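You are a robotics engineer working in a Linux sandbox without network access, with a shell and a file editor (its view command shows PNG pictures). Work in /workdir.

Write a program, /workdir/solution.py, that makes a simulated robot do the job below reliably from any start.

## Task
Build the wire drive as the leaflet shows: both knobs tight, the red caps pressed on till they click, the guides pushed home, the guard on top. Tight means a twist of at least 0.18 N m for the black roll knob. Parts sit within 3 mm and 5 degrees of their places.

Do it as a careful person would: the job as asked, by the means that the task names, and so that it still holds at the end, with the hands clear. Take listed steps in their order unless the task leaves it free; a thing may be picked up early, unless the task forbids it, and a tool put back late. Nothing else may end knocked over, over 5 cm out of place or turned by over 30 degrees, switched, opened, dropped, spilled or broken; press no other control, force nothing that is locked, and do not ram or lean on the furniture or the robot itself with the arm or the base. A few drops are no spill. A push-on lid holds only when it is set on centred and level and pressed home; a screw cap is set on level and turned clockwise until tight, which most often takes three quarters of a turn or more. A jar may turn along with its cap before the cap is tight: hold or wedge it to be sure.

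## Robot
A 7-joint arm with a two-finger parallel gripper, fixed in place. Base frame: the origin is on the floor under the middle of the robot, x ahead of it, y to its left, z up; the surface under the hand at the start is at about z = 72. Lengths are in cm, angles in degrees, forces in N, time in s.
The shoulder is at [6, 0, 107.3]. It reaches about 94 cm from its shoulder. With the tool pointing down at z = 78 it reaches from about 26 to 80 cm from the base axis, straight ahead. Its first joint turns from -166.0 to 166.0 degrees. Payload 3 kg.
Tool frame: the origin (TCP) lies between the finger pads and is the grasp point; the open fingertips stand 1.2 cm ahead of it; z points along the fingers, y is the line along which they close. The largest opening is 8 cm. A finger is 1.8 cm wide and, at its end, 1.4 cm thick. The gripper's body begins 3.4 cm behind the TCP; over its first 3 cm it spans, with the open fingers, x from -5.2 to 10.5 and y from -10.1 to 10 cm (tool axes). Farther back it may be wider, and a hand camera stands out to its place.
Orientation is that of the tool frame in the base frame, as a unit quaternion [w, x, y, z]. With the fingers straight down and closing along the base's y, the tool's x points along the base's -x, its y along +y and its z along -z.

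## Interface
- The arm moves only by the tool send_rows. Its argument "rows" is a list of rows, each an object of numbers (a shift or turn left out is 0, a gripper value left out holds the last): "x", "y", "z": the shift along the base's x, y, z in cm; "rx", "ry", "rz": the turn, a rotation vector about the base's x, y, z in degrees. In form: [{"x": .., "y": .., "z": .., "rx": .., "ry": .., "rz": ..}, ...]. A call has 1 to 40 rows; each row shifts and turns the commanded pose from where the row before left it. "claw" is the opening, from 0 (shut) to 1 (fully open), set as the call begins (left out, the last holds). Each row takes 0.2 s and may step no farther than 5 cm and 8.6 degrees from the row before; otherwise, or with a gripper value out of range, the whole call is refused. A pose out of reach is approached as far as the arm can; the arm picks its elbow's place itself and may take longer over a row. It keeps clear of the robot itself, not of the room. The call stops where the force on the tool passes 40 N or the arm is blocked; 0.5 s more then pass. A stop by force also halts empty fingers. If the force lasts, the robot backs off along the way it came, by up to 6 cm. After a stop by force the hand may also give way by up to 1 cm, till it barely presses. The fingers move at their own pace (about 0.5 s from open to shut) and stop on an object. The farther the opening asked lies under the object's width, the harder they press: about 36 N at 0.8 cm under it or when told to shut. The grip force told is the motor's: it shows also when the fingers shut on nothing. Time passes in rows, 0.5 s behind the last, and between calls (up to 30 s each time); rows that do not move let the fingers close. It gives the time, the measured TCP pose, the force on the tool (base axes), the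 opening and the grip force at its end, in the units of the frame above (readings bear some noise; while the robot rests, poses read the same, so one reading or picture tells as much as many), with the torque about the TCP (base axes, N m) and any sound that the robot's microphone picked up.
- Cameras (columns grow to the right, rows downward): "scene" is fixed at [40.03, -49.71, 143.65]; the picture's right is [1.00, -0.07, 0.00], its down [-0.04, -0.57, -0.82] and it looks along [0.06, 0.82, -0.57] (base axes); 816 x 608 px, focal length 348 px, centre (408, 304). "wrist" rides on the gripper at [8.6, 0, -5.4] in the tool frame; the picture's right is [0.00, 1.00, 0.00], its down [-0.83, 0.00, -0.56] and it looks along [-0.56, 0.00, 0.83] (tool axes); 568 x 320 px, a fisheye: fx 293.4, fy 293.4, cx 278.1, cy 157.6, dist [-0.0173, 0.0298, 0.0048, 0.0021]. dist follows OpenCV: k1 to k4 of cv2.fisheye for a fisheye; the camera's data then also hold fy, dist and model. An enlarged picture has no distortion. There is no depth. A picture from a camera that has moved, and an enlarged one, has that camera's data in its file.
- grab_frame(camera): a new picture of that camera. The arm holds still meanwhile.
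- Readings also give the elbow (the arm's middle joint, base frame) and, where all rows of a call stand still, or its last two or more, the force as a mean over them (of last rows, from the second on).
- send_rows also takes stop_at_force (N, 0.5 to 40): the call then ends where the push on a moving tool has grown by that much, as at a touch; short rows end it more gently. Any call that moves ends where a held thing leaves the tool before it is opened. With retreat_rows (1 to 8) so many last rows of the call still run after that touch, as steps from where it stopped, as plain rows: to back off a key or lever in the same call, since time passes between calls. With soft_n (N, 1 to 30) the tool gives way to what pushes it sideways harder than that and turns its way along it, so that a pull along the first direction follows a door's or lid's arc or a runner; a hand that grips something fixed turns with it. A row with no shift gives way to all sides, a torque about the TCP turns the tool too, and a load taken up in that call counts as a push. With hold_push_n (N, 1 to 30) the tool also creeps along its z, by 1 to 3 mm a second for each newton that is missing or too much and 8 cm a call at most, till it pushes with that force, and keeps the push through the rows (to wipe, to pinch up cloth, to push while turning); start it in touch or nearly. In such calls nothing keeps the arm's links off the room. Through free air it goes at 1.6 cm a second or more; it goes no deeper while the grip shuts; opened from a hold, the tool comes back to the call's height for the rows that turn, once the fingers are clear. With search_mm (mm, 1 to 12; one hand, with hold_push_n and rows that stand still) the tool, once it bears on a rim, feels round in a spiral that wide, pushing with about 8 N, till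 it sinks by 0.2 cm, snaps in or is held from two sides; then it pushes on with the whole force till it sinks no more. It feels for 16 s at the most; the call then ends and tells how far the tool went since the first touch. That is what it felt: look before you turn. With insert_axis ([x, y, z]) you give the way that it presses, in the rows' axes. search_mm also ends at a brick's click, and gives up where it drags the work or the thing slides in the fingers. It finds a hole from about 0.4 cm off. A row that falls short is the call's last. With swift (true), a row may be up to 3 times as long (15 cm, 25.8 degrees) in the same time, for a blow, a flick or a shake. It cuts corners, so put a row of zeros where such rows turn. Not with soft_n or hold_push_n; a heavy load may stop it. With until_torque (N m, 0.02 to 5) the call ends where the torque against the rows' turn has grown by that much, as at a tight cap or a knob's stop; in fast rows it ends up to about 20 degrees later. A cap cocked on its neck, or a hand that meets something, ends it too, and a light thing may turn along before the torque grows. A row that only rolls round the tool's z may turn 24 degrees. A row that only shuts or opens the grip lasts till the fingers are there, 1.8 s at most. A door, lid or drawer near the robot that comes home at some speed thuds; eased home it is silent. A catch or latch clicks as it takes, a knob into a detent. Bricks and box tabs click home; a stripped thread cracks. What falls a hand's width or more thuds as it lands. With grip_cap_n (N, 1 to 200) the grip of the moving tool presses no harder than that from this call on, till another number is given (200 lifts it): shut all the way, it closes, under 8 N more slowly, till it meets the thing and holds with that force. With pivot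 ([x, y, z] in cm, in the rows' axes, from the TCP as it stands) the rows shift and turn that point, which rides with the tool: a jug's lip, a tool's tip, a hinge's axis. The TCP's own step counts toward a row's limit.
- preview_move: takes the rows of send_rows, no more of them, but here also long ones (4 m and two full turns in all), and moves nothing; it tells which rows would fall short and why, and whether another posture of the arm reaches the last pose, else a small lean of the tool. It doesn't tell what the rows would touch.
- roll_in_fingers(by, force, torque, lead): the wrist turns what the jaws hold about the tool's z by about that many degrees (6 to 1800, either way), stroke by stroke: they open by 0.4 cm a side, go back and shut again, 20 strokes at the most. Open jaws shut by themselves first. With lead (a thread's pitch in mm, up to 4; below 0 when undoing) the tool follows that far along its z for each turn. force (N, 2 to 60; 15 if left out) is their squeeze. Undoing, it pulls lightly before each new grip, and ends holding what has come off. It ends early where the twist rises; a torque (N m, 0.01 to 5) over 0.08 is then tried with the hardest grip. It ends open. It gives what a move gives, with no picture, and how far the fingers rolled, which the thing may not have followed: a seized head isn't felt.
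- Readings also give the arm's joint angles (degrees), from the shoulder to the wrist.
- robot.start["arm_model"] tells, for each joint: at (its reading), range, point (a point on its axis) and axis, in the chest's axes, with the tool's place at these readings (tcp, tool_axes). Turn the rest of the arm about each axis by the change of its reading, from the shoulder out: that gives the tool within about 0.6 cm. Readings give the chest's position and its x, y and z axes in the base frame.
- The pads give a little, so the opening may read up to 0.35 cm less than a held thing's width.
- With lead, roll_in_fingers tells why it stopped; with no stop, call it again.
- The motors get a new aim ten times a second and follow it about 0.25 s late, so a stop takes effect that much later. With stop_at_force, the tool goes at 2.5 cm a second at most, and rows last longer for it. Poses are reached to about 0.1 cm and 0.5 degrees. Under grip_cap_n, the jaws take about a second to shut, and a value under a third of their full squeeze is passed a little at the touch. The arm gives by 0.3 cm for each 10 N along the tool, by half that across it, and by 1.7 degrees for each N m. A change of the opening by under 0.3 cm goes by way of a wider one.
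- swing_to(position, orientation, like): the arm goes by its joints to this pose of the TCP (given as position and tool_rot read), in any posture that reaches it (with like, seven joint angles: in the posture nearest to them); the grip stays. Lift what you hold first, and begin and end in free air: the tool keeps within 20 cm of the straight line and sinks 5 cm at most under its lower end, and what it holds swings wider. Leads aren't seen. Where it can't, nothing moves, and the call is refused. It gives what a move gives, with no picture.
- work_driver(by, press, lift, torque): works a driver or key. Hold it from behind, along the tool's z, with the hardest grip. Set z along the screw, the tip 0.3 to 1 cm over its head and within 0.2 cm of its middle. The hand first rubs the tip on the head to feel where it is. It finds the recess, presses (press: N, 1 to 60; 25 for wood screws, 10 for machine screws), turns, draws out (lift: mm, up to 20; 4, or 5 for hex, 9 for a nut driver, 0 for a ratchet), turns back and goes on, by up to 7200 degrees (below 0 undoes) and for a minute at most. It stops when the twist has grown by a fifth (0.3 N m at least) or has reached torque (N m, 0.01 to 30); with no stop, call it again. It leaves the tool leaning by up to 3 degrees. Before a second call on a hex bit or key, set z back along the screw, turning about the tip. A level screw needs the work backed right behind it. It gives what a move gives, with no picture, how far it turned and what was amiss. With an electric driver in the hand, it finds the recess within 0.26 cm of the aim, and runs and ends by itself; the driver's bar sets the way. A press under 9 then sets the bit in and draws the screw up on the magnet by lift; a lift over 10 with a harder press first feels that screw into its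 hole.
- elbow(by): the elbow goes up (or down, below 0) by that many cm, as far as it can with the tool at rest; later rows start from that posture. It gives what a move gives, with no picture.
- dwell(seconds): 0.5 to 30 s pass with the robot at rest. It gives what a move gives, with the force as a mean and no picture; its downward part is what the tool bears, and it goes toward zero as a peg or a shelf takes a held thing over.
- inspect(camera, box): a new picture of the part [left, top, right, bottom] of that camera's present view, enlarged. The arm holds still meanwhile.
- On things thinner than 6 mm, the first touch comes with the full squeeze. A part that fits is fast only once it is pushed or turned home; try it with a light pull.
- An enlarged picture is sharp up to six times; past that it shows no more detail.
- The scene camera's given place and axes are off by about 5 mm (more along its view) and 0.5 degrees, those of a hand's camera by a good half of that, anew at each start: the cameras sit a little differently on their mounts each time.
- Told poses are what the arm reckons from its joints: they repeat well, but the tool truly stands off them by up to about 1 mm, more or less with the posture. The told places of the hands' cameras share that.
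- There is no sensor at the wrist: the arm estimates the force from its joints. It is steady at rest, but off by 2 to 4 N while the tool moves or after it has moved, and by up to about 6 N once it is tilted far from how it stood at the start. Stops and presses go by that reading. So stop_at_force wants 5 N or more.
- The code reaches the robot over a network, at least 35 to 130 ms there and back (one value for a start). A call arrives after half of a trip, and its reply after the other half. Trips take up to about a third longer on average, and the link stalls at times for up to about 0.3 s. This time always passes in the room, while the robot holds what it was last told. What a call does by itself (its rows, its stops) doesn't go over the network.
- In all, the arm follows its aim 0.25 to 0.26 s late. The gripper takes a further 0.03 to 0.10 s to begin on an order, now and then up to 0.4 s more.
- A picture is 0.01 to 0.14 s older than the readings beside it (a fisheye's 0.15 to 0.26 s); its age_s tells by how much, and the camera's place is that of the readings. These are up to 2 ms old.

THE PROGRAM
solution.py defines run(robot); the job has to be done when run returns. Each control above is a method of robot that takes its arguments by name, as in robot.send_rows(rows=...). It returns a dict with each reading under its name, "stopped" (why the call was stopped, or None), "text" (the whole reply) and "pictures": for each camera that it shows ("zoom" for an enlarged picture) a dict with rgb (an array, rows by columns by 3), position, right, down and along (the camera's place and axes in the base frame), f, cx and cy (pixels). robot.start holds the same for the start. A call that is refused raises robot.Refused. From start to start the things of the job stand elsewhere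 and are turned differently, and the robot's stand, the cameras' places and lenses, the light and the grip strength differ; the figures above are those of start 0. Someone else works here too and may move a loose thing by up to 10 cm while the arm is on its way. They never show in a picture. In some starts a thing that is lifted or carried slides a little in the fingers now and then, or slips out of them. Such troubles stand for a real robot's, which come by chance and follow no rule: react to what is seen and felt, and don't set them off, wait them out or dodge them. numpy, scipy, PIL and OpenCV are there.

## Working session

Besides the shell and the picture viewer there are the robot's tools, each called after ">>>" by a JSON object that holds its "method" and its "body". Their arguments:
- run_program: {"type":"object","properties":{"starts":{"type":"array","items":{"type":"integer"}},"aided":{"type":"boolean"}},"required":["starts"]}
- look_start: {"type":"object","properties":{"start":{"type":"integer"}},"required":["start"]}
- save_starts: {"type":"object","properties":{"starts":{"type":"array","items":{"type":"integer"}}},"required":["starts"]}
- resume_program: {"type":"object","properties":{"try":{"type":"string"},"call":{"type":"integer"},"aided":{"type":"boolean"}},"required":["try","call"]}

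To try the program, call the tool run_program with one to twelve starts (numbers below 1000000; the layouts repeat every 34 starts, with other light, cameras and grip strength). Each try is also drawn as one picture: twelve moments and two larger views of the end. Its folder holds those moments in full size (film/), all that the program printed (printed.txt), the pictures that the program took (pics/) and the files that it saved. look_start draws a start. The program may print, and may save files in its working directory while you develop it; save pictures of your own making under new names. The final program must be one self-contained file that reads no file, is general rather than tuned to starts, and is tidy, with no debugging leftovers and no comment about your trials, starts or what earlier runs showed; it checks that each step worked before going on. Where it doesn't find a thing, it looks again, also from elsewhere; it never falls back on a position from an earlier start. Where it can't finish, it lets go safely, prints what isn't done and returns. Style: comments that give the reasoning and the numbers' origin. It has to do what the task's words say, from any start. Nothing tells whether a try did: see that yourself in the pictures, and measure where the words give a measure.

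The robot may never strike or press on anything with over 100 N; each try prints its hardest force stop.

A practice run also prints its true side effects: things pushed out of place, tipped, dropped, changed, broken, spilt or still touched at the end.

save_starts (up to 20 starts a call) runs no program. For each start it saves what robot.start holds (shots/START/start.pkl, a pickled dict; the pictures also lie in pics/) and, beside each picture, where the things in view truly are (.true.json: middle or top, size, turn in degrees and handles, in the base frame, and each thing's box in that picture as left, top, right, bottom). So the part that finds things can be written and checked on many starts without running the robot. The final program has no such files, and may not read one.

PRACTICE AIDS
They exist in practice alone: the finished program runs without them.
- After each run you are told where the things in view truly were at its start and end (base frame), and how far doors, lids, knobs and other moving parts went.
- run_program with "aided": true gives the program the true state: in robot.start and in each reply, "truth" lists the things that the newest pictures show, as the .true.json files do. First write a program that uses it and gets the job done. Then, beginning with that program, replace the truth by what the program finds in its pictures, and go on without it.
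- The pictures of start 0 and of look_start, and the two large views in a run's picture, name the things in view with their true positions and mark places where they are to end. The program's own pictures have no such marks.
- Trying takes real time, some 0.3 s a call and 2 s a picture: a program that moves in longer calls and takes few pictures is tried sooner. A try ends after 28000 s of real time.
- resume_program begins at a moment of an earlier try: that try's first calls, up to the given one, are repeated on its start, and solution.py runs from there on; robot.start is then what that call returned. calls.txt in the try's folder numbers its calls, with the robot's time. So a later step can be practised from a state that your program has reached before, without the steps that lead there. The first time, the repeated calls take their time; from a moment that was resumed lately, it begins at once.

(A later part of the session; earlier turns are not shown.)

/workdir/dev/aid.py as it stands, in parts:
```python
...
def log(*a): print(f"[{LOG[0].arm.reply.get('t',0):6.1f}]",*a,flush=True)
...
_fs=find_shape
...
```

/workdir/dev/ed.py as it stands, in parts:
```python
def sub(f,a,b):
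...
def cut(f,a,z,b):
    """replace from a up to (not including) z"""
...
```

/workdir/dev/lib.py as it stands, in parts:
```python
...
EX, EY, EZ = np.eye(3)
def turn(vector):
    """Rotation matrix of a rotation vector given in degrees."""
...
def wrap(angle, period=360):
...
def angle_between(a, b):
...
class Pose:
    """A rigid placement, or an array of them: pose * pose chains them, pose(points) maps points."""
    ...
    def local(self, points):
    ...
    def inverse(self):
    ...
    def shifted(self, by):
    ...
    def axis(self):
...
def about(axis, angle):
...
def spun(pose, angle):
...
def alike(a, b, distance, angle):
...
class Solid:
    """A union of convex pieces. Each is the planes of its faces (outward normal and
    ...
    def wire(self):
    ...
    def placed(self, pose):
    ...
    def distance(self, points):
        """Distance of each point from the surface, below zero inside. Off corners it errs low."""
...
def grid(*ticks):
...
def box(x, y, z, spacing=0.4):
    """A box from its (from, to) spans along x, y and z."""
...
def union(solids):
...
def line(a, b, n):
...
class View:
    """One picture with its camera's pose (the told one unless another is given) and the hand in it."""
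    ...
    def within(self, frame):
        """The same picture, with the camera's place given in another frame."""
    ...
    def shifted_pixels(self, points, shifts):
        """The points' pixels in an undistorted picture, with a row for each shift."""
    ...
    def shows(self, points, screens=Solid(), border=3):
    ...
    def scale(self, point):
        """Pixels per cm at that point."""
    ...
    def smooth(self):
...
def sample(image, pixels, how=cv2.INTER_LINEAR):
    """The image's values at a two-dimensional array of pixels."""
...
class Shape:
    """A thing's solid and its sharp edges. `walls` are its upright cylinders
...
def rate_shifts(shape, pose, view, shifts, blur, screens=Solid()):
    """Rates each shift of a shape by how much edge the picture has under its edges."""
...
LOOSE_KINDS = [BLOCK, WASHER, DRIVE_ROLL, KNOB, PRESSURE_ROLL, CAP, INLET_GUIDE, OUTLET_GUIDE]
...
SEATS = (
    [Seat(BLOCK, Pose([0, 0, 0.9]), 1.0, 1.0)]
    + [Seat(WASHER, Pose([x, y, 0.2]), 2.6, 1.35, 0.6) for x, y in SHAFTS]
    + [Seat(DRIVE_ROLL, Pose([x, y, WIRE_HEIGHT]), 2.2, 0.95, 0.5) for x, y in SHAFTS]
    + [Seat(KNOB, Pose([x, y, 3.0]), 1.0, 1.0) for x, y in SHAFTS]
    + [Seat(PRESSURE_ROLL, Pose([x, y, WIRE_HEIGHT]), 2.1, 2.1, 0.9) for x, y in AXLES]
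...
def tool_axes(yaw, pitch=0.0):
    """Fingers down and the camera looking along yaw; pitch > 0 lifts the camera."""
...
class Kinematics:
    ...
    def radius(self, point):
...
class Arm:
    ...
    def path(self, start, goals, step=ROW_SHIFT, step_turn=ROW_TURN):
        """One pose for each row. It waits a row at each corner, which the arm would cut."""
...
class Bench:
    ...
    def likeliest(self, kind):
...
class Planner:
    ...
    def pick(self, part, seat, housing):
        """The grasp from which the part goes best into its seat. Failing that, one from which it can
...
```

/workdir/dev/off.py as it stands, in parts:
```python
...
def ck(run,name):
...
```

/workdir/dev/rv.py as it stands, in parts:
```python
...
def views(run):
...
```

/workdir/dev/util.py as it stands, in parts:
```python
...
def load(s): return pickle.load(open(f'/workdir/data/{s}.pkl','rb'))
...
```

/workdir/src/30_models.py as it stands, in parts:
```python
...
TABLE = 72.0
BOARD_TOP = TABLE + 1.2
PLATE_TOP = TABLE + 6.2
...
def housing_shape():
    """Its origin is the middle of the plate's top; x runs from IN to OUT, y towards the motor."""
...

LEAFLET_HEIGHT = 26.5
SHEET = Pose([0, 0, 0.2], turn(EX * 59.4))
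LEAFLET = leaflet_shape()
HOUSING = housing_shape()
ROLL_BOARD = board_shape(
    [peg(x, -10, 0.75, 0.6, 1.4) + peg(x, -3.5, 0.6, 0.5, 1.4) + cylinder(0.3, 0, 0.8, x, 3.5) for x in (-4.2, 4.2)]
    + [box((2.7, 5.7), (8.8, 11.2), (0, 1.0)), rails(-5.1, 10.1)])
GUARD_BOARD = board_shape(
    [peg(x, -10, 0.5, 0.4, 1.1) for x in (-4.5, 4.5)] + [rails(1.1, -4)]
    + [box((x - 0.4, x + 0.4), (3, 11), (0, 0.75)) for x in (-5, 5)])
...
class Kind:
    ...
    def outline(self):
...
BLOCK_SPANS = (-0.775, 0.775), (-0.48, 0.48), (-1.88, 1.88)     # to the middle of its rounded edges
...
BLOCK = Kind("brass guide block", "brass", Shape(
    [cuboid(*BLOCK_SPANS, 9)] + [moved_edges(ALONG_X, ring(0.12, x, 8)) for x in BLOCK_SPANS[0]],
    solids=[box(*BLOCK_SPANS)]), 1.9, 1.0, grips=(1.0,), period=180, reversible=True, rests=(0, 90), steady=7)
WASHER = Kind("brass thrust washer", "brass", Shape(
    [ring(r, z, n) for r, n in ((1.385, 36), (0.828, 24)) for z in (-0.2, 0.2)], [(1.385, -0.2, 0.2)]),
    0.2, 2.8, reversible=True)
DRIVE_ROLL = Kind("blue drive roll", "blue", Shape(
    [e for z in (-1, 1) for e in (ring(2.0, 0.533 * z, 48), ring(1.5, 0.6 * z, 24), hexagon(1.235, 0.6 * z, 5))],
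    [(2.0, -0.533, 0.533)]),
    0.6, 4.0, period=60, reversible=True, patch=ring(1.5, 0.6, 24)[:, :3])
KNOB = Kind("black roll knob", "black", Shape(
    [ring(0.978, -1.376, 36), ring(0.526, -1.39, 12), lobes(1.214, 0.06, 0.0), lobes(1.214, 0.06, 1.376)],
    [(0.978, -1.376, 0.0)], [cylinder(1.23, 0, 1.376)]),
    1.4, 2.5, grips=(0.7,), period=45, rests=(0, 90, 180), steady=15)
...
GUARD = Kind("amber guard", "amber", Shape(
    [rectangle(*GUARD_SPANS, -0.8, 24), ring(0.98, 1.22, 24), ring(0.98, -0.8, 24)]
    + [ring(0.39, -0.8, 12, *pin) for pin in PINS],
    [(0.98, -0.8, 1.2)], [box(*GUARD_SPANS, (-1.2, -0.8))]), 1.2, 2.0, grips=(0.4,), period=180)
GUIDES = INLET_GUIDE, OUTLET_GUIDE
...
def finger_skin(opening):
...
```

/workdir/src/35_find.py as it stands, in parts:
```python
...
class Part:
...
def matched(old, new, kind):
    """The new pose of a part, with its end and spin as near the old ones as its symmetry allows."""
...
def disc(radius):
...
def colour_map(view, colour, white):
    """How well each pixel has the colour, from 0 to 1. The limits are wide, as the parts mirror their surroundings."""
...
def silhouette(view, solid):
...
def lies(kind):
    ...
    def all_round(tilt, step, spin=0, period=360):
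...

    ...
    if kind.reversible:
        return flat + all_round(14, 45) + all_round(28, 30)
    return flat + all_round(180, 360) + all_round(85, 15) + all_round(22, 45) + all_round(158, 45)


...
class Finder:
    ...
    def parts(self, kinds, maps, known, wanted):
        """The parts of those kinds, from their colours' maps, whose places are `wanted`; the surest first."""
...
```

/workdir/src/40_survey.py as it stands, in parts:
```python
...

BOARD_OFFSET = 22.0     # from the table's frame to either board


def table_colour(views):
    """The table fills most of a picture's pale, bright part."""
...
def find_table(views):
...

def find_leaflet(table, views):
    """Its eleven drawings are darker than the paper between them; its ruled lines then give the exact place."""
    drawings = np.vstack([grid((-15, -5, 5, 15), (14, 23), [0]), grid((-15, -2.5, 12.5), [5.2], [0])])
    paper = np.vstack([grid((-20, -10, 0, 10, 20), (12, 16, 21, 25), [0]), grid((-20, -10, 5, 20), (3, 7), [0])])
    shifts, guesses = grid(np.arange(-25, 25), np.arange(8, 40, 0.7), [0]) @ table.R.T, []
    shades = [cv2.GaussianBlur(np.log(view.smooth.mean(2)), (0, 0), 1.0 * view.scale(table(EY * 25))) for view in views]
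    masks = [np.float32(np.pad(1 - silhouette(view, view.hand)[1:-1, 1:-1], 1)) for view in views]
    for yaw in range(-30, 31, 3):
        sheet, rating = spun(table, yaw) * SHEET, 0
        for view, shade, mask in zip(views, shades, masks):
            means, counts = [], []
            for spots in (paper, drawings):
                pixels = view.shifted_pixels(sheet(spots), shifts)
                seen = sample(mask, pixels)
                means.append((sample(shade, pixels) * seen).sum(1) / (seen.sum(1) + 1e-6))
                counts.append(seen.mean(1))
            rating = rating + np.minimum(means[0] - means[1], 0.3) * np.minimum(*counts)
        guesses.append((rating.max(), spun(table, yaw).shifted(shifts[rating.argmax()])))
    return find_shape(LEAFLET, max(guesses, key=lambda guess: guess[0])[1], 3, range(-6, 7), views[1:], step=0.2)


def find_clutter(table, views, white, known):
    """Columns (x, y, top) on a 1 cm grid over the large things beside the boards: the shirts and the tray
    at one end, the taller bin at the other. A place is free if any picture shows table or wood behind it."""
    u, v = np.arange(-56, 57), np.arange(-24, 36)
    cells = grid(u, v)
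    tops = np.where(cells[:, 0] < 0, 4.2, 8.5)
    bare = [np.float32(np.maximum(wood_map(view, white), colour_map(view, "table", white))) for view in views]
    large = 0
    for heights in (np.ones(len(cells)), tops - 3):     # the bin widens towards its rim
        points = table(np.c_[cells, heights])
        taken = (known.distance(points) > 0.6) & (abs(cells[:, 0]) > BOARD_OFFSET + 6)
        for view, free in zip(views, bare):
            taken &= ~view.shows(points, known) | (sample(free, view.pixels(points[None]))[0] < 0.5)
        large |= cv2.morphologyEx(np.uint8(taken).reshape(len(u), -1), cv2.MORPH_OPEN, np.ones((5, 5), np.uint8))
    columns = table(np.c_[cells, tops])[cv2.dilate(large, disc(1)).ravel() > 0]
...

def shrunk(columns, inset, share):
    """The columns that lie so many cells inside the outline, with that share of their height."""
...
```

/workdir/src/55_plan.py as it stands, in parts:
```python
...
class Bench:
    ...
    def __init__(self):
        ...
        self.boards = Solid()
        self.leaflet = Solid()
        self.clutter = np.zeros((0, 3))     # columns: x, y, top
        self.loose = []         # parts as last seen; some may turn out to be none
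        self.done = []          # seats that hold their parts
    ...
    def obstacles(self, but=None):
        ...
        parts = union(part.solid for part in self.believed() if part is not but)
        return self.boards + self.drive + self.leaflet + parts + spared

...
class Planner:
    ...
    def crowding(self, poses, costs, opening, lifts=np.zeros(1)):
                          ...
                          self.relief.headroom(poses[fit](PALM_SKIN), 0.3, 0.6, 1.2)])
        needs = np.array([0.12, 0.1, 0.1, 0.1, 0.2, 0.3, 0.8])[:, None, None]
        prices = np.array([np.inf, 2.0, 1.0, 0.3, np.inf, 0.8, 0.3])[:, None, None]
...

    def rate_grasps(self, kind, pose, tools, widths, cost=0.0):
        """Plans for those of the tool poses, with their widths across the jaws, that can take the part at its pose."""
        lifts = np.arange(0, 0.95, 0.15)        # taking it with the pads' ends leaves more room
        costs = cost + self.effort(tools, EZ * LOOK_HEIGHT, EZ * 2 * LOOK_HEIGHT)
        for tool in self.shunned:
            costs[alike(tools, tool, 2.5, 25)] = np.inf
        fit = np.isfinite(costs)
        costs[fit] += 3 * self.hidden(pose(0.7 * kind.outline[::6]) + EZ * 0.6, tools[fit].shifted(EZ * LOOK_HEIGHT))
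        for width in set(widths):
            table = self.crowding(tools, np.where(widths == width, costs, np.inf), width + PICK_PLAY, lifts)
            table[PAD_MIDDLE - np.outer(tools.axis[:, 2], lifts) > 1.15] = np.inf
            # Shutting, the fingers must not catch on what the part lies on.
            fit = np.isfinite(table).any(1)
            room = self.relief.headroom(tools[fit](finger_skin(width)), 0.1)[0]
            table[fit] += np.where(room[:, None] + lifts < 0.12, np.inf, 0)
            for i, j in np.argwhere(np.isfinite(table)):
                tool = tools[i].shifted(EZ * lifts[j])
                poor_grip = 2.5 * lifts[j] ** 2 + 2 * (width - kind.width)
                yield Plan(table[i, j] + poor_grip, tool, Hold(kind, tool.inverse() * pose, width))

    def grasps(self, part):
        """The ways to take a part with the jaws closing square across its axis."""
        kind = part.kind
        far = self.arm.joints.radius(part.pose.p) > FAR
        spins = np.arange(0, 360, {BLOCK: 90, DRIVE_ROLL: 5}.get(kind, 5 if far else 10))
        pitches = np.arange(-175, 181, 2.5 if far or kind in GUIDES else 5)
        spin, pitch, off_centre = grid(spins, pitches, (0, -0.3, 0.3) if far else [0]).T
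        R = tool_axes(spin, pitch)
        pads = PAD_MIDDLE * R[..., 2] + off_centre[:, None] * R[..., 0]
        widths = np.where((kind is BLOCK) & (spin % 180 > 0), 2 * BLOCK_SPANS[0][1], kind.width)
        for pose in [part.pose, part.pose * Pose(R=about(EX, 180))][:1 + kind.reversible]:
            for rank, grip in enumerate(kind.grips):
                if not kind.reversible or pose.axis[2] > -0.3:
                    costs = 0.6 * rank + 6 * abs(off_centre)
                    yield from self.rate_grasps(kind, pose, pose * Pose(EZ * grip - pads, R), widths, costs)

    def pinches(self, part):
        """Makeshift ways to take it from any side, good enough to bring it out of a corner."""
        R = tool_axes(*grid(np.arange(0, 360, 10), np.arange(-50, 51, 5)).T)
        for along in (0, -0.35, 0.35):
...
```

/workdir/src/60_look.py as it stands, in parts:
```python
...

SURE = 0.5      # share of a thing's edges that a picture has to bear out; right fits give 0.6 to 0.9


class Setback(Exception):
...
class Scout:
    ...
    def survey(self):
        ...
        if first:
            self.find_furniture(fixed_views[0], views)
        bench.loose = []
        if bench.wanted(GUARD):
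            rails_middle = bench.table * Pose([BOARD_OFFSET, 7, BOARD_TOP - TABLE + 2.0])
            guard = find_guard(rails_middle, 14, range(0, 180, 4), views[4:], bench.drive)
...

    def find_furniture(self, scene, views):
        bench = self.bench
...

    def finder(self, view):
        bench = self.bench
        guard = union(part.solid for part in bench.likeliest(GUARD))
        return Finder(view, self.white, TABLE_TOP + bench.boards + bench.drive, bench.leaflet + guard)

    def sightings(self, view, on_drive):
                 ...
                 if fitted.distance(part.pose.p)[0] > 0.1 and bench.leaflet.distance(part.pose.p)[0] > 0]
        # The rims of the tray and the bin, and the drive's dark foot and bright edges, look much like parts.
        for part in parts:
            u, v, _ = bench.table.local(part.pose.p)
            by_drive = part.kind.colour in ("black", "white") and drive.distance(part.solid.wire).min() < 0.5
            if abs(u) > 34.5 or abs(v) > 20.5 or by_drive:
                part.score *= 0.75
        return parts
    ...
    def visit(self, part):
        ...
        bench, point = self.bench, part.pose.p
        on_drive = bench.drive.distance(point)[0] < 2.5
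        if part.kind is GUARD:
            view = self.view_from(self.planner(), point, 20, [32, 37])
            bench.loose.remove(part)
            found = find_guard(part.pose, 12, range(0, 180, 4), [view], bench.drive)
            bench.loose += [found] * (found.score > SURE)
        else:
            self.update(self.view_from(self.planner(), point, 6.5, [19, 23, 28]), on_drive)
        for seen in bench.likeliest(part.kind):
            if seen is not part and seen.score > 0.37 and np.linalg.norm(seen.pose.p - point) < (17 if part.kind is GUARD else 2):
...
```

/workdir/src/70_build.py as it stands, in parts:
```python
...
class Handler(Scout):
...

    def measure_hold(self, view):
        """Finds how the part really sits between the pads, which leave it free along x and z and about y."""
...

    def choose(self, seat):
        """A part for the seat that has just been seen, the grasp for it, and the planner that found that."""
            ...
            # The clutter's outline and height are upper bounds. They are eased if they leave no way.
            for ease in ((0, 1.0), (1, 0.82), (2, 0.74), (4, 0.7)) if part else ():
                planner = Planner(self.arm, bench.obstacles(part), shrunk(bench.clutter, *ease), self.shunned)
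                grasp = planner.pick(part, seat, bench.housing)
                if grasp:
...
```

View /workdir/v/g.jpg

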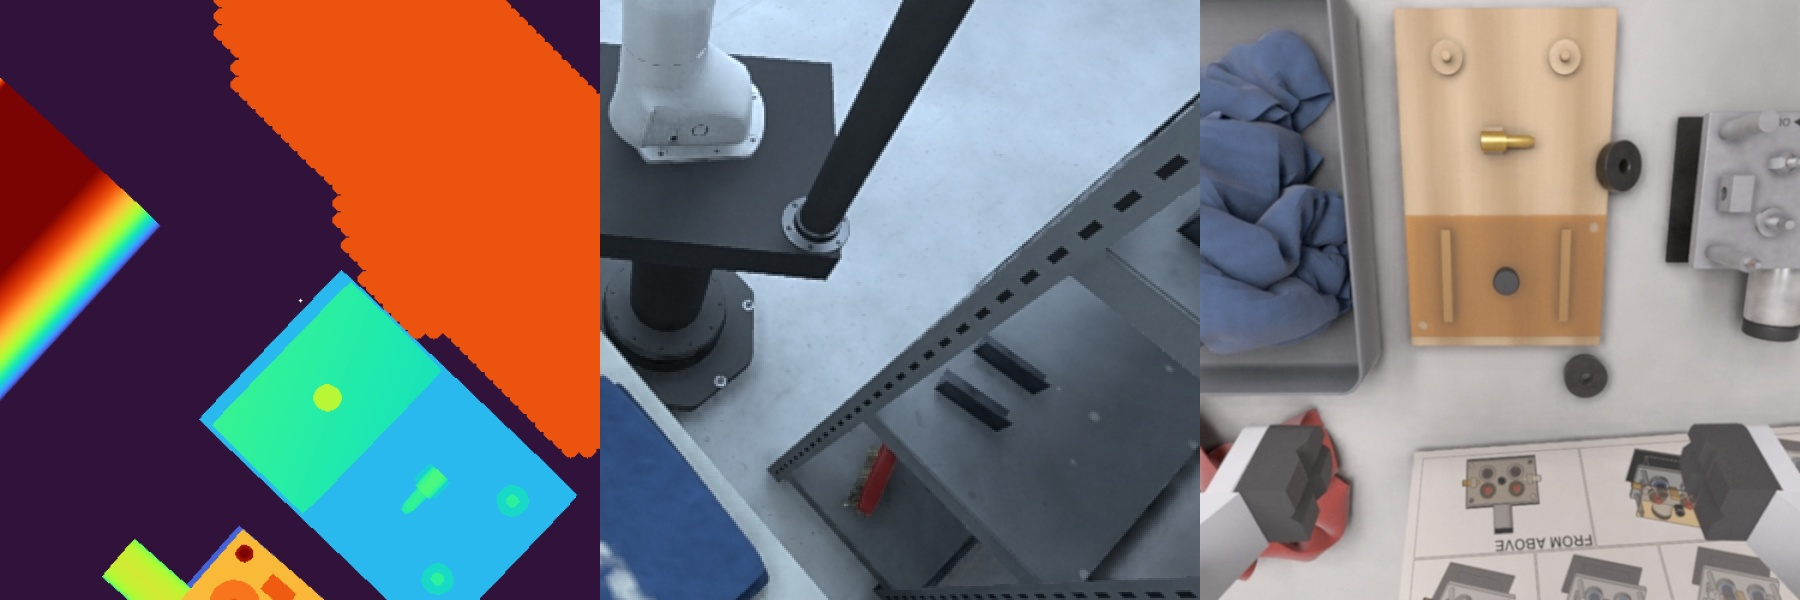

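```bash
cd /workdir; export OMP_NUM_THREADS=1 OPENBLAS_NUM_THREADS=1
cat > /tmp/e.py <<'E'
from ed import *
# --- bin model
sub('src/30_models.py','''LEAFLET_HEIGHT = 26.5
''','''def bin_shape():
    """The laundry bin: its origin is the middle of its floor. The pictures show the side towards the boards."""
    edges = [line([-12.1, -13, z], [-12.1, 13, z], 30) for z in (0, 6)]
    edges += [line([-10, y, z], [0, y, z], 15) for y in (-15.35, 15.35) for z in (0, 6)]
    laundry = box((-8, 8), (-11, 11), (6, 8), 2)
    return Shape(edges, solids=[box((-12.2, 12.2), (-15.45, 15.45), (0, 6), 2), laundry])


LEAFLET_HEIGHT = 26.5
''')
sub('src/30_models.py','''HOUSING = housing_shape()
''','''BIN = bin_shape()
HOUSING = housing_shape()
''')
cut('src/40_survey.py','def find_clutter','def shrunk','''def find_clutter(table, views, white, known):
    """Columns (x, y, top) on a 1 cm grid over the other large things beside the boards: shirts, a tray,
    a cloth. A place is free if any picture shows table or wood behind it."""
    u, v = np.arange(-56, 57), np.arange(-24, 36)
    points = table(grid(u, v, [1.0]))
    taken = (known.distance(points) > 1.5) & (abs(grid(u, v)[:, 0]) > BOARD_OFFSET + 6)
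    for view in views:
        bare = np.float32(np.maximum(wood_map(view, white), colour_map(view, "table", white)))
        taken &= ~view.shows(points, known) | (sample(bare, view.pixels(points[None]))[0] < 0.5)
    large = cv2.morphologyEx(np.uint8(taken).reshape(len(u), -1), cv2.MORPH_OPEN, np.ones((5, 5), np.uint8))
    return points[cv2.dilate(large, disc(1)).ravel() > 0] + EZ * (CLUTTER_HEIGHT - 1)


''')
cut('src/40_survey.py','def shrunk',None,'''def shrunk(columns, by):
    """The columns that lie so many cells inside the outline, and a little lower."""
    neighbours = cKDTree(columns[:, :2]).query_ball_point(columns[:, :2], by + 0.1, return_length=True)
    return columns[neighbours == neighbours.max(initial=0)] - EZ * by / 2
''')
sub('src/40_survey.py','''to either board
''','''to either board
CLUTTER_HEIGHT = 4.5    # the stack of shirts is 3.9 cm high
''')
sub('src/70_build.py','''            for ease in ((0, 1.0), (1, 0.82), (2, 0.74), (4, 0.7)) if part else ():
                planner = Planner(self.arm, bench.obstacles(part), shrunk(bench.clutter, *ease), self.shunned)
''','''            for ease in (0, 1, 3) if part else ():
                planner = Planner(self.arm, bench.obstacles(part), shrunk(bench.clutter, ease), self.shunned)
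''')
sub('src/55_plan.py','''        self.leaflet = Solid()
''','''        self.leaflet = Solid()
        self.bin = Solid()
''')
sub('src/55_plan.py','self.boards + self.drive + self.leaflet + parts','self.boards + self.drive + self.leaflet + self.bin + parts')
sub('src/60_look.py','bench.leaflet + guard)','bench.leaflet + bench.bin + guard)')
sub('src/60_look.py','''            self.find_furniture(fixed_views[0], views)
''','''            self.find_furniture(fixed_views[0], views)
        else:
            self.find_boards(views)
''')
cut('src/60_look.py','    def find_furniture','    def finder','''    def find_boards(self, views):
        """True if the survey's views show both boards. They stand loose, and may have been pushed."""
        raised, yaws = self.bench.table.shifted(EZ * (BOARD_TOP - TABLE)), range(-16, 17, 2)
        left, a = find_shape(ROLL_BOARD, raised * Pose(-EX * BOARD_OFFSET), 6, yaws, views[:2], play=0.01)
        right, b = find_shape(GUARD_BOARD, raised * Pose(EX * BOARD_OFFSET), 6, yaws, views[4:], play=0.01)
        if min(a, b) > FAIR:
            self.bench.boards = ROLL_BOARD.solid.placed(left) + GUARD_BOARD.solid.placed(right)
        return min(a, b) > FAIR

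    def find_furniture(self, scene, views):
        bench = self.bench
        self.white = table_colour(views)
        bench.table = table = find_table([scene] + views)
        leaflet, a = find_leaflet(table, [scene] + [views[i] for i in (1, 2, 5)])
        housing, b = find_shape(HOUSING, table.shifted(EZ * (PLATE_TOP - TABLE)), 14, range(0, 360, 6), views[2:3],
                                step=0.5)
        laundry, c = find_shape(BIN, table * Pose(EX * BIN_OFFSET), 7, range(-12, 13, 2), views[4:], play=0.01)
        if min(a, b, c) < FAIR or not self.find_boards(views):
            raise Setback("the boards, the leaflet, the bin and the housing were not all found")
        bench.leaflet, bench.bin, bench.housing = LEAFLET.solid.placed(leaflet), BIN.solid.placed(laundry), housing

''')
sub('src/60_look.py','''right fits give 0.6 to 0.9
''','''right fits give 0.6 to 0.9
FAIR = 0.45     # the same for a large thing, or one whose place is all but known; wrong fits give under 0.3
''')
sub('src/40_survey.py','''to either board
''','''to either board
BIN_OFFSET = 47.0       # and to the bin
''')
# leaflet: one guess for each band of distances
cut('src/40_survey.py','def find_leaflet','def find_clutter','''def find_leaflet(table, views):
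    """Its eleven drawings are darker than the paper between them; its ruled lines then give the exact place."""
    drawings = np.vstack([grid((-15, -5, 5, 15), (14, 23), [0]), grid((-15, -2.5, 12.5), [5.2], [0])])
    paper = np.vstack([grid((-20, -10, 0, 10, 20), (12, 16, 21, 25), [0]), grid((-20, -10, 5, 20), (3, 7), [0])])
    shifts, yaws = grid(np.arange(-25, 25), np.arange(13, 40, 0.7), [0]) @ table.R.T, np.arange(-30, 31, 3)
    ratings = np.zeros((len(yaws), len(shifts)))
    for view in views:
        shade = cv2.GaussianBlur(np.log(view.smooth.mean(2)), (0, 0), view.scale(table(EY * 25)))
        mask = np.float32(np.pad(1 - silhouette(view, view.hand)[1:-1, 1:-1], 1))
        for rating, yaw in zip(ratings, yaws):
            means, counts = [], []
            for spots in (paper, drawings):
                pixels = view.shifted_pixels((spun(table, yaw) * SHEET)(spots), shifts)
                seen = sample(mask, pixels)
                means.append((sample(shade, pixels) * seen).sum(1) / (seen.sum(1) + 1e-6))
                counts.append(seen.mean(1))
            rating += np.minimum(means[0] - means[1], 0.3) * np.minimum(*counts)
    fits = []
    for _ in range(4):
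        i, j = np.unravel_index(ratings.argmax(), ratings.shape)
        fits.append(find_shape(LEAFLET, spun(table, yaws[i]).shifted(shifts[j]), 3, range(-6, 7), views[1:], step=0.2))
        ratings[:, np.linalg.norm(shifts - shifts[j], axis=1) < 4] = -np.inf
    return max(fits, key=lambda found: found[1])


''')
# phantoms
sub('src/60_look.py','''        # The rims of the tray and the bin, and the drive's dark foot and bright edges, look much like parts.
''','''        # The rims of the tray and the bin, the leaflet's margin and the drive's foot and edges look much like parts.
''')
sub('src/60_look.py','''            by_drive = part.kind.colour in ("black", "white") and drive.distance(part.solid.wire).min() < 0.5
            if abs(u) > 34.5 or abs(v) > 20.5 or by_drive:
''','''            grey = part.kind.colour in ("black", "white")
            if abs(u) > 34.5 or abs(v) > 20.5 or grey and (drive + bench.leaflet).distance(part.solid.wire).min() < 0.5:
''')
# visit: a place that can't be looked at is given up
sub('src/60_look.py','''        on_drive = bench.drive.distance(point)[0] < 2.5
        if part.kind is GUARD:
            view = self.view_from(self.planner(), point, 20, [32, 37])
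            bench.loose.remove(part)
            found = find_guard(part.pose, 12, range(0, 180, 4), [view], bench.drive)
            bench.loose += [found] * (found.score > SURE)
        else:
            self.update(self.view_from(self.planner(), point, 6.5, [19, 23, 28]), on_drive)
''','''        on_drive, planner = bench.drive.distance(point)[0] < 2.5, self.planner()
        bench.loose.remove(part)        # if the hand can't get there, a new survey has to find it again
        if part.kind is GUARD:
            view = self.view_from(planner, point, 20, [32, 37])
            found = find_guard(part.pose, 12, range(0, 180, 4), [view], bench.drive)
            bench.loose += [found] * (found.score > SURE)
        else:
            view = self.view_from(planner, point, 6.5, [19, 23, 28])
            bench.loose.append(part)
            self.update(view, on_drive)
''')
# finder: steep and standing rolls
sub('src/35_find.py','''        return flat + all_round(14, 45) + all_round(28, 30)
''','''        steep = all_round(48, 24) + all_round(68, 18) + all_round(90, 12, 0, 180)
        return flat + all_round(14, 45) + all_round(28, 30) + steep * (kind is not WASHER)
''')
# planner
sub('src/55_plan.py','needs = np.array([0.12, 0.1, 0.1, 0.1, 0.2, 0.3, 0.8])','needs = np.array([0.08, 0.08, 0.08, 0.08, 0.2, 0.3, 0.8])')
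cut('src/55_plan.py','    def rate_grasps','    def pinches','''    def rate_grasps(self, kind, pose, tools, widths, cost=0.0):
        """Plans for those of the tool poses, with their widths across the jaws, that can take the part at its pose.
        Taking it with the pads' ends, or off their middle, leaves more room."""
        lifts = np.arange(0, 0.95, 0.15)
        aside, index = grid((0, -0.35, 0.35), np.arange(len(widths))).T
        tools, widths = tools[index.astype(int)], widths[index.astype(int)]
        tools = tools.shifted(aside[:, None] * tools.R[..., 0])
        costs = cost + 6 * abs(aside) + self.effort(tools, EZ * LOOK_HEIGHT, EZ * 2 * LOOK_HEIGHT)
        for tool in self.shunned:
            costs[alike(tools, tool, 2.5, 25)] = np.inf
        for width in set(widths):
            table = self.crowding(tools, np.where(widths == width, costs, np.inf), width + PICK_PLAY, lifts)
            table[PAD_MIDDLE - np.outer(tools.axis[:, 2], lifts) > 1.15] = np.inf
            # Lifted with their line aslant, the jaws would shove the part before they hold it.
            table += 2.5 * lifts ** 2 + 2 * (width - kind.width) + 10 * np.outer(abs(tools.R[:, 2, 1]), lifts)
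            # Shutting, the fingers must not catch on what the part lies on.
            fit = np.isfinite(table).any(1)
            room = self.relief.headroom(tools[fit](finger_skin(width)), 0.1)[0]
            unseen = self.hidden(pose(0.7 * kind.outline[::6]) + EZ * 0.6, tools[fit].shifted(EZ * LOOK_HEIGHT))
            table[fit] += np.where(room[:, None] + lifts < 0.08, np.inf, 3 * unseen[:, None])
            for i, j in np.argwhere(np.isfinite(table)):
                tool = tools[i].shifted(EZ * lifts[j])
                yield Plan(table[i, j], tool, Hold(kind, tool.inverse() * pose, width))

    def grasps(self, part):
        """The ways to take a part with the jaws closing square across its axis."""
        kind = part.kind
        far = self.arm.joints.radius(part.pose.p) > FAR
        spins = np.arange(0, 360, {BLOCK: 90, DRIVE_ROLL: 5}.get(kind, 5 if far else 10))
        spin, pitch = grid(spins, np.arange(-175, 181, 2.5 if far or kind in GUIDES else 5)).T
        R = tool_axes(spin, pitch)
        widths = np.where((kind is BLOCK) & (spin % 180 > 0), 2 * BLOCK_SPANS[0][1], kind.width)
        for pose in [part.pose, part.pose * Pose(R=about(EX, 180))][:1 + kind.reversible]:
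            for rank, grip in enumerate(kind.grips):
                if not kind.reversible or pose.axis[2] > -0.3:
                    tools = pose * Pose(EZ * grip - PAD_MIDDLE * R[..., 2], R)
                    yield from self.rate_grasps(kind, pose, tools, widths, 0.6 * rank)

''')
# hold: wide search when the near one fails
cut('src/70_build.py','    def measure_hold','    def choose','''    def fit_hold(self, view, tilts):
        """The held part's best pose near one of the tilts about the jaws' line, and how well it fits."""
        kind, before, ticks = self.hold.kind, self.hold.pose, np.arange(-0.8, 0.81, 0.08)
        shifts, guesses = grid(ticks, [0], ticks), []
        for tilt in tilts:
            pose = Pose(EZ * PAD_MIDDLE, turn(EY * tilt)) * before.shifted(-EZ * PAD_MIDDLE)
            rating = rate_shifts(kind.shape, pose, view, shifts, 0.05) - 0.04 * np.linalg.norm(shifts, axis=1)
            guesses.append((rating.max(), pose.shifted(shifts[rating.argmax()])))
        starts = [before] + [pose for _, pose in sorted(guesses, key=lambda guess: -guess[0])[:2]]
        spread = [0.2, 0.02, 0.2, 0.5, 4, 0.5 if kind in (BLOCK, *GUIDES) else 5]
        fits = [fit(kind.shape, spun(start, spin), [view], spread, [0.15, 0.1, 0.06, 0.04, 0.03])
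                for start in starts for spin in ((0, 15, 30) if kind is KNOB else (0,))]
        # Seen end on, a part shows few edges and fits them well, so a change of tilt has to pay for itself.
        return max(fits, key=lambda found: found[1] - 0.008 * min(25, angle_between(found[0].axis, before.axis)))

    def measure_hold(self, view):
        """Finds how the part really sits between the pads, which leave it free along x and z and about y."""
        hold, view = self.hold, view.within(self.arm.pose)
        for tilts in (range(-16, 17, 8), range(-90, 91, 6)):
            pose, agreement = self.fit_hold(view, tilts)
            if agreement > 0.4:
                pose = matched(hold.pose, pose, hold.kind)
                hold.pose = steadied(hold.pose, pose, view.eye) if hold.kind is BLOCK else pose
                break
        return agreement

''')
E
PYTHONPATH=$PYTHONPATH:/workdir/dev python3 /tmp/e.py; dev/build.sh dev/aid.py; cat dev/reg.py; ls runs/026_start195/pics | head -5
```

```text
from off import *
from multiprocessing import Pool
import collections
cv2.setNumThreads(1)
import os; NOTRACK=os.environ.get("NT")
def one(it):
    run,n,c,T,moved,sv=it; b=ck(run,c); v=view(run,n); t=time.process_time()
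    if NOTRACK: b.bench.loose=b.bench.likeliest(GUARD)
    F=b.sightings(v,COLOURS); dt=time.process_time()-t
    scr=b.bench.drive+b.bench.leaflet; out=[]; used=[]
    for name,p in T:
        k=[k for k in LOOSE_KINDS if k.name==name][0]
        near=[f for f in F if f.kind is k and np.linalg.norm((f.pose.p-p)[:2])<1.6]; used+=near
        if v.shows(p+ring(k.reach,0.6,8)[:,:3],b.bench.drive,8).all():
            f=max(near,key=lambda f:f.score,default=None)
            out.append((name,'miss',0,0) if f is None else (name,'ok' if np.linalg.norm(f.pose.p-p)<(0.7 if sv else .45) else 'off',f.score,np.linalg.norm(f.pose.p-p)))
    out+=[(f.kind.name,'false',f.score,tuple(f.pose.p.round())) for f in F if f not in used and f.kind.name not in moved]
    return it,out,dt
if __name__=='__main__':
    items=pickle.load(open('/workdir/data/reg.pkl','rb')); sv=sys.argv[1]=='s'
    items=[i for i in items if i[5]==sv][::int(sys.argv[2]) if len(sys.argv)>2 else 1]
    res=Pool(2).map(one,items,4); S=collections.defaultdict(lambda:collections.defaultdict(list)); bad=[]
    for it,out,dt in res:
        for name,what,score,e in out:
            S[name][what].append(score)
            if what in('miss','off') or what=='false' and score>.5 or what=='ok' and score<.5: bad.append(f"{it[0][1:3]}_{it[0][9:]}#{it[1]} {name.split()[0][:3]}{name.split()[-1]} {what} {score:.2f}"+(f' e{e:.1f}' if what=='off' else ''))
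    for name,d in S.items(): print(f'{name:20s} ok {len(d["ok"]):3d} med {np.median(d["ok"] or [0]):.2f} p10 {np.percentile(d["ok"] or [0],10):.2f} | off {len(d["off"])} miss {len(d["miss"])} | false {len(d["false"])} max {max(d["false"],default=0):.2f}')
    print(len(items),'views',round(np.mean([r[2] for r in res]),1),'s each'); print('; '.join(bad[:int(sys.argv[3]) if len(sys.argv)>3 else 60]))
000_scene.json
000_scene.png
000_wrist.json
000_wrist.png
001_zoom.json
```

```bash
cd /workdir; export OMP_NUM_THREADS=1 OPENBLAS_NUM_THREADS=1
cat > dev/sv2.py <<'E'
import sys,json,os; sys.path.insert(0,'/workdir/dev')
from off import *
import lib
from multiprocessing import Pool
cv2.setNumThreads(1)
def scene(d):
    j=json.load(open(d+'/pics/000_scene.json')); j['rgb']=cv2.imread(d+'/pics/000_scene.png')[...,::-1].copy(); return View(j)
LOG=[]; _fs=lib.find_shape
def fs(shape,*a,**k):
    r=_fs(shape,*a,**k); LOG.append((shape,r)); return r
lib.find_shape=fs
def one(d):
    run=os.path.basename(d); n=int(run.split('start')[1])%34
    b=ck(run,'survey1'); bench=b.bench; bench.bin=Solid(); b.shunned=[]; LOG.clear(); t=time.process_time()
    views=[view(run,i) for i in range(1,7)]; old=bench.leaflet.wire.copy()
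    try: b.find_furniture(scene(d),views)
    except Setback: return f'{n} FAILED {[round(r[1],2) for s,r in LOG]}'
    B=[r for s,r in LOG if s is BIN][0]
    head=f"{n:2d} leaf {[round(r[1],2) for s,r in LOG if s is LEAFLET]} d{abs(old.mean(0)-bench.leaflet.wire.mean(0)).max():.1f} bin {B[1]:.2f} {bench.table.local(B[0].p)[:2].round(1)} {wrap(B[0].yaw-bench.table.yaw):.0f}|"
    T=json.load(open(glob.glob(f'/workdir/shots/{n}/pics/*scene*.true.json')[0])); T=T if isinstance(T,list) else T.get('things',T)
    bad=[]; real=[]
    for kind in LOOSE_KINDS+[GUARD]:
        ts=[np.array(t['centre']) for t in T if t['name']==kind.name]; ls=bench.likeliest(kind)
        for c in ts:
            m=[i for i,p in enumerate(ls) if np.linalg.norm(p.pose.p-c)<1.3]
            if not m: bad.append(f'MISS {kind.name}')
            else: real.append(ls[m[0]]); real[-1].pose=Pose([*c[:2],real[-1].pose.p[2]],real[-1].pose.R)
    bench.loose=[p for p in real if p.kind is GUARD]
    bench.clutter=find_clutter(bench.table,views,b.white,bench.obstacles())
    bench.loose=real; out=[]; t=time.process_time()
    bench.clutter=bench.clutter[union(p.solid for p in real).distance(bench.clutter*[1,1,0]+EZ*BOARD_TOP)>1]
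    for seat in SEATS:
        best=(np.inf,None)
        for part in bench.likeliest(seat.kind):
            for ease in (0,1,3):
                c=Planner(b.arm,bench.obstacles(part),shrunk(bench.clutter,ease)).pick(part,seat,bench.housing).cost
                if np.isfinite(c): break
            best=(c,part,ease)
            if np.isfinite(c): break
        if best[1] is None: out.append('--')
        else:
            out.append(f'{best[0]:.0f}'+(f'e{best[2]}' if best[2] else '')); bench.loose.remove(best[1])
        bench.done.append(seat)
    return head+' '.join(out)+f' {bad or ""} {time.process_time()-t:.0f}s'
if __name__=='__main__':
    ds={int(d.split('start')[1])%34:d for a in sys.argv[1:] for d in sorted(glob.glob(f'/workdir/runs/{a}*')) if os.path.exists(d+'/ck_survey1.pkl')}
    for r in Pool(2).imap(one,[ds[k] for k in sorted(ds)]): print(r,flush=True)
E
python3 dev/sv2.py 023 024 025 026 > /tmp/sv.txt 2>&1; cat /tmp/sv.txt
```

```text
 1 leaf [0.81, 0.21, 0.37, 0.2] d0.0 bin 0.86 [44.5 -0.2] 0|0 2 3 4 2 1 32 6 7 3 1 4 3 0  21s
 2 leaf [0.71, 0.3, 0.55, 0.55] d0.3 bin 0.78 [44.9  1.5] -0|0 3 2 6 2 0 47 5 9 67 2 2 2 0  16s
 3 leaf [0.76, 0.2, 0.24, 0.19] d0.0 bin 0.97 [46.6 -0.1] -0|0 3 4 3 7 0 61 5 7 1 1 2 3 0  15s
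 4 leaf [0.89, 0.35, 0.58, 0.37] d0.0 bin 0.92 [46.3  0.3] -0|1 3 4 3 4 0 0 4 10 1 1 2 3 0  16s
 5 leaf [0.86, 0.36, 0.27, 0.29] d0.0 bin 0.88 [47.3 -0.1] -0|0 3 2 3 2 0 0 5 8 1 1 2 3 0  14s
 6 leaf [0.8, 0.33, 0.31, 0.39] d0.0 bin 0.72 [46.3 -3.9] -6|1 2 62 2 3 0 0 5 6 2 2 3 3 0  15s
 7 leaf [0.71, 0.35, 0.3, 0.24] d0.0 bin 0.94 [45.4 -2.1] -3|0 3 3 3 3 0 0 5 6 1 1 2 3 0  13s
 8 leaf [0.74, 0.39, 0.26, 0.3] d0.0 bin 0.87 [46.4  0.1] -0|0 2 4 4 1 0 0 5 7 155 1 2 2 0  14s
 9 leaf [0.78, 0.24, 0.43, 0.29] d0.0 bin 0.88 [45.7  1.2] -0|0 3 62 3 38 31 1 4 6 1 2 4 9 2  16s
10 leaf [0.8, 0.53, 0.18, 0.52] d0.0 bin 0.75 [46.4  0.1] -0|0 3 3 2 3 0 156 5 33 67 1 2 3 0  15s
11 leaf [0.78, 0.44, 0.36, 0.36] d0.0 bin 0.92 [47.4  4.4] 3|0 3 42 5 4 61 0 5 7 1 1 2 3 0  18s
12 leaf [0.75, 0.3, 0.22, 0.61] d0.0 bin 0.84 [45.4 -1.2] -3|129 3 5 2 3 0 0 6 7 3 1 2 3 0  12s
13 leaf [0.8, 0.29, 0.33, 0.22] d0.0 bin 0.83 [46.1  0.2] -0|0 3 3 3 3 0 0 4 7 1 1 5 2 0  15s
14 leaf [0.76, 0.28, 0.51, 0.48] d0.4 bin 0.85 [46.7 -0.3] -3|1 3 3 3 33 61 0 6 8 1 4 2 3 0  20s
15 leaf [0.75, 0.26, 0.33, 0.25] d0.0 bin 0.66 [46.2  1. ] -0|4 3 3 3 7 0 0 5 6 1 1 4 3 0  18s
16 leaf [0.85, 0.41, 0.83, 0.34] d0.0 bin 0.82 [44.6  0.7] 0|0 3 3 7 35 0 0 4 42 67 1 5 2 0  13s
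17 leaf [0.74, 0.37, 0.23, 0.26] d0.3 bin 0.87 [44.   2.4] 3|1 3 3 4 12 0 0 6 7 68 1 2 4 0  12s
19 leaf [0.77, 0.24, 0.28, 0.4] d0.0 bin 0.95 [46.3  0.5] 0|5 3 3 5 3 0 0 5 6 1 1 2 3 0  16s
20 leaf [0.78, 0.28, 0.42, 0.32] d0.0 bin 0.80 [45.1  0.2] 0|0 3 10 2 6 0 0 5 8 2 5 2 2 0  16s
21 leaf [0.75, 0.44, 0.4, 0.28] d0.4 bin 0.93 [46.4 -0.1] -0|0 3 3 3 3 31 1 4 6 1 4 2 2 0  14s
22 leaf [0.77, 0.77, 0.47, 0.23] d0.0 bin 0.91 [45.6  1. ] 0|0 3 4 65 34 64 0 5 6 2 4 2 4 3  14s
23 leaf [0.75, 0.33, 0.37, 0.36] d0.0 bin 0.75 [44.6 -3.9] -6|4 3 5 2 36 0 0 5 7 68 2 2 3 0  13s
24 leaf [0.86, 0.35, 0.44, 0.23] d0.0 bin 0.75 [46.1 -5.9] -7|0 2 3 2 3 31 0 4 7 1 1 4 2 1  14s
25 leaf [0.91, 0.21, 0.22, 0.27] d0.3 bin 0.89 [46.4  0.8] 0|1 3 3 3 36 0 0 5 35 1 1 2 3 0  12s
26 leaf [0.75, 0.45, 0.23, 0.74] d0.0 bin 0.83 [45.6  2.1] -0|0 3 3 2 10 0 43 5 7 1 1 2 3 0  17s
27 leaf [0.87, 0.47, 0.23, 0.35] d0.0 bin 0.89 [46.3 -0.3] -0|1 3 3 3 32 31 0 5 35 1 2 2 3 0  12s
28 leaf [0.77, 0.18, 0.34, 0.34] d0.0 bin 0.92 [46.4 -2.7] -3|2 3 3 3 6 0 61 5 6 1 1 2 3 0  15s
29 leaf [0.8, 0.54, 0.34, 0.35] d0.0 bin 0.87 [46.5 -0.2] -3|8 3 3 2 35 0 0 4 5 4 1 2 3 0  13s
30 leaf [0.79, 0.79, 0.21, 0.41] d0.2 bin 0.85 [46.7  2.2] -0|0 3 3 4 2 0 31 6 6 1 1 2 2 0  15s
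31 leaf [0.8, 0.35, 0.34, 0.26] d0.2 bin 0.93 [46.7  0.8] 0|1 3 2 3 36 0 1 6 5 2 2 39 3 0  15s
32 leaf [0.82, 0.6, 0.29, 0.36] d0.0 bin 0.88 [44.8 -3.3] 1|1 3 2 3 3 1 152 4 7 1 2 3 3 0  16s
33 leaf [0.76, 0.42, 0.37, 0.5] d0.0 bin 0.88 [46.9  0.9] 0|0 3 2 5 5 0 31 4 7 1 -- 2 3 0 ['MISS red axle cap'] 15s
```

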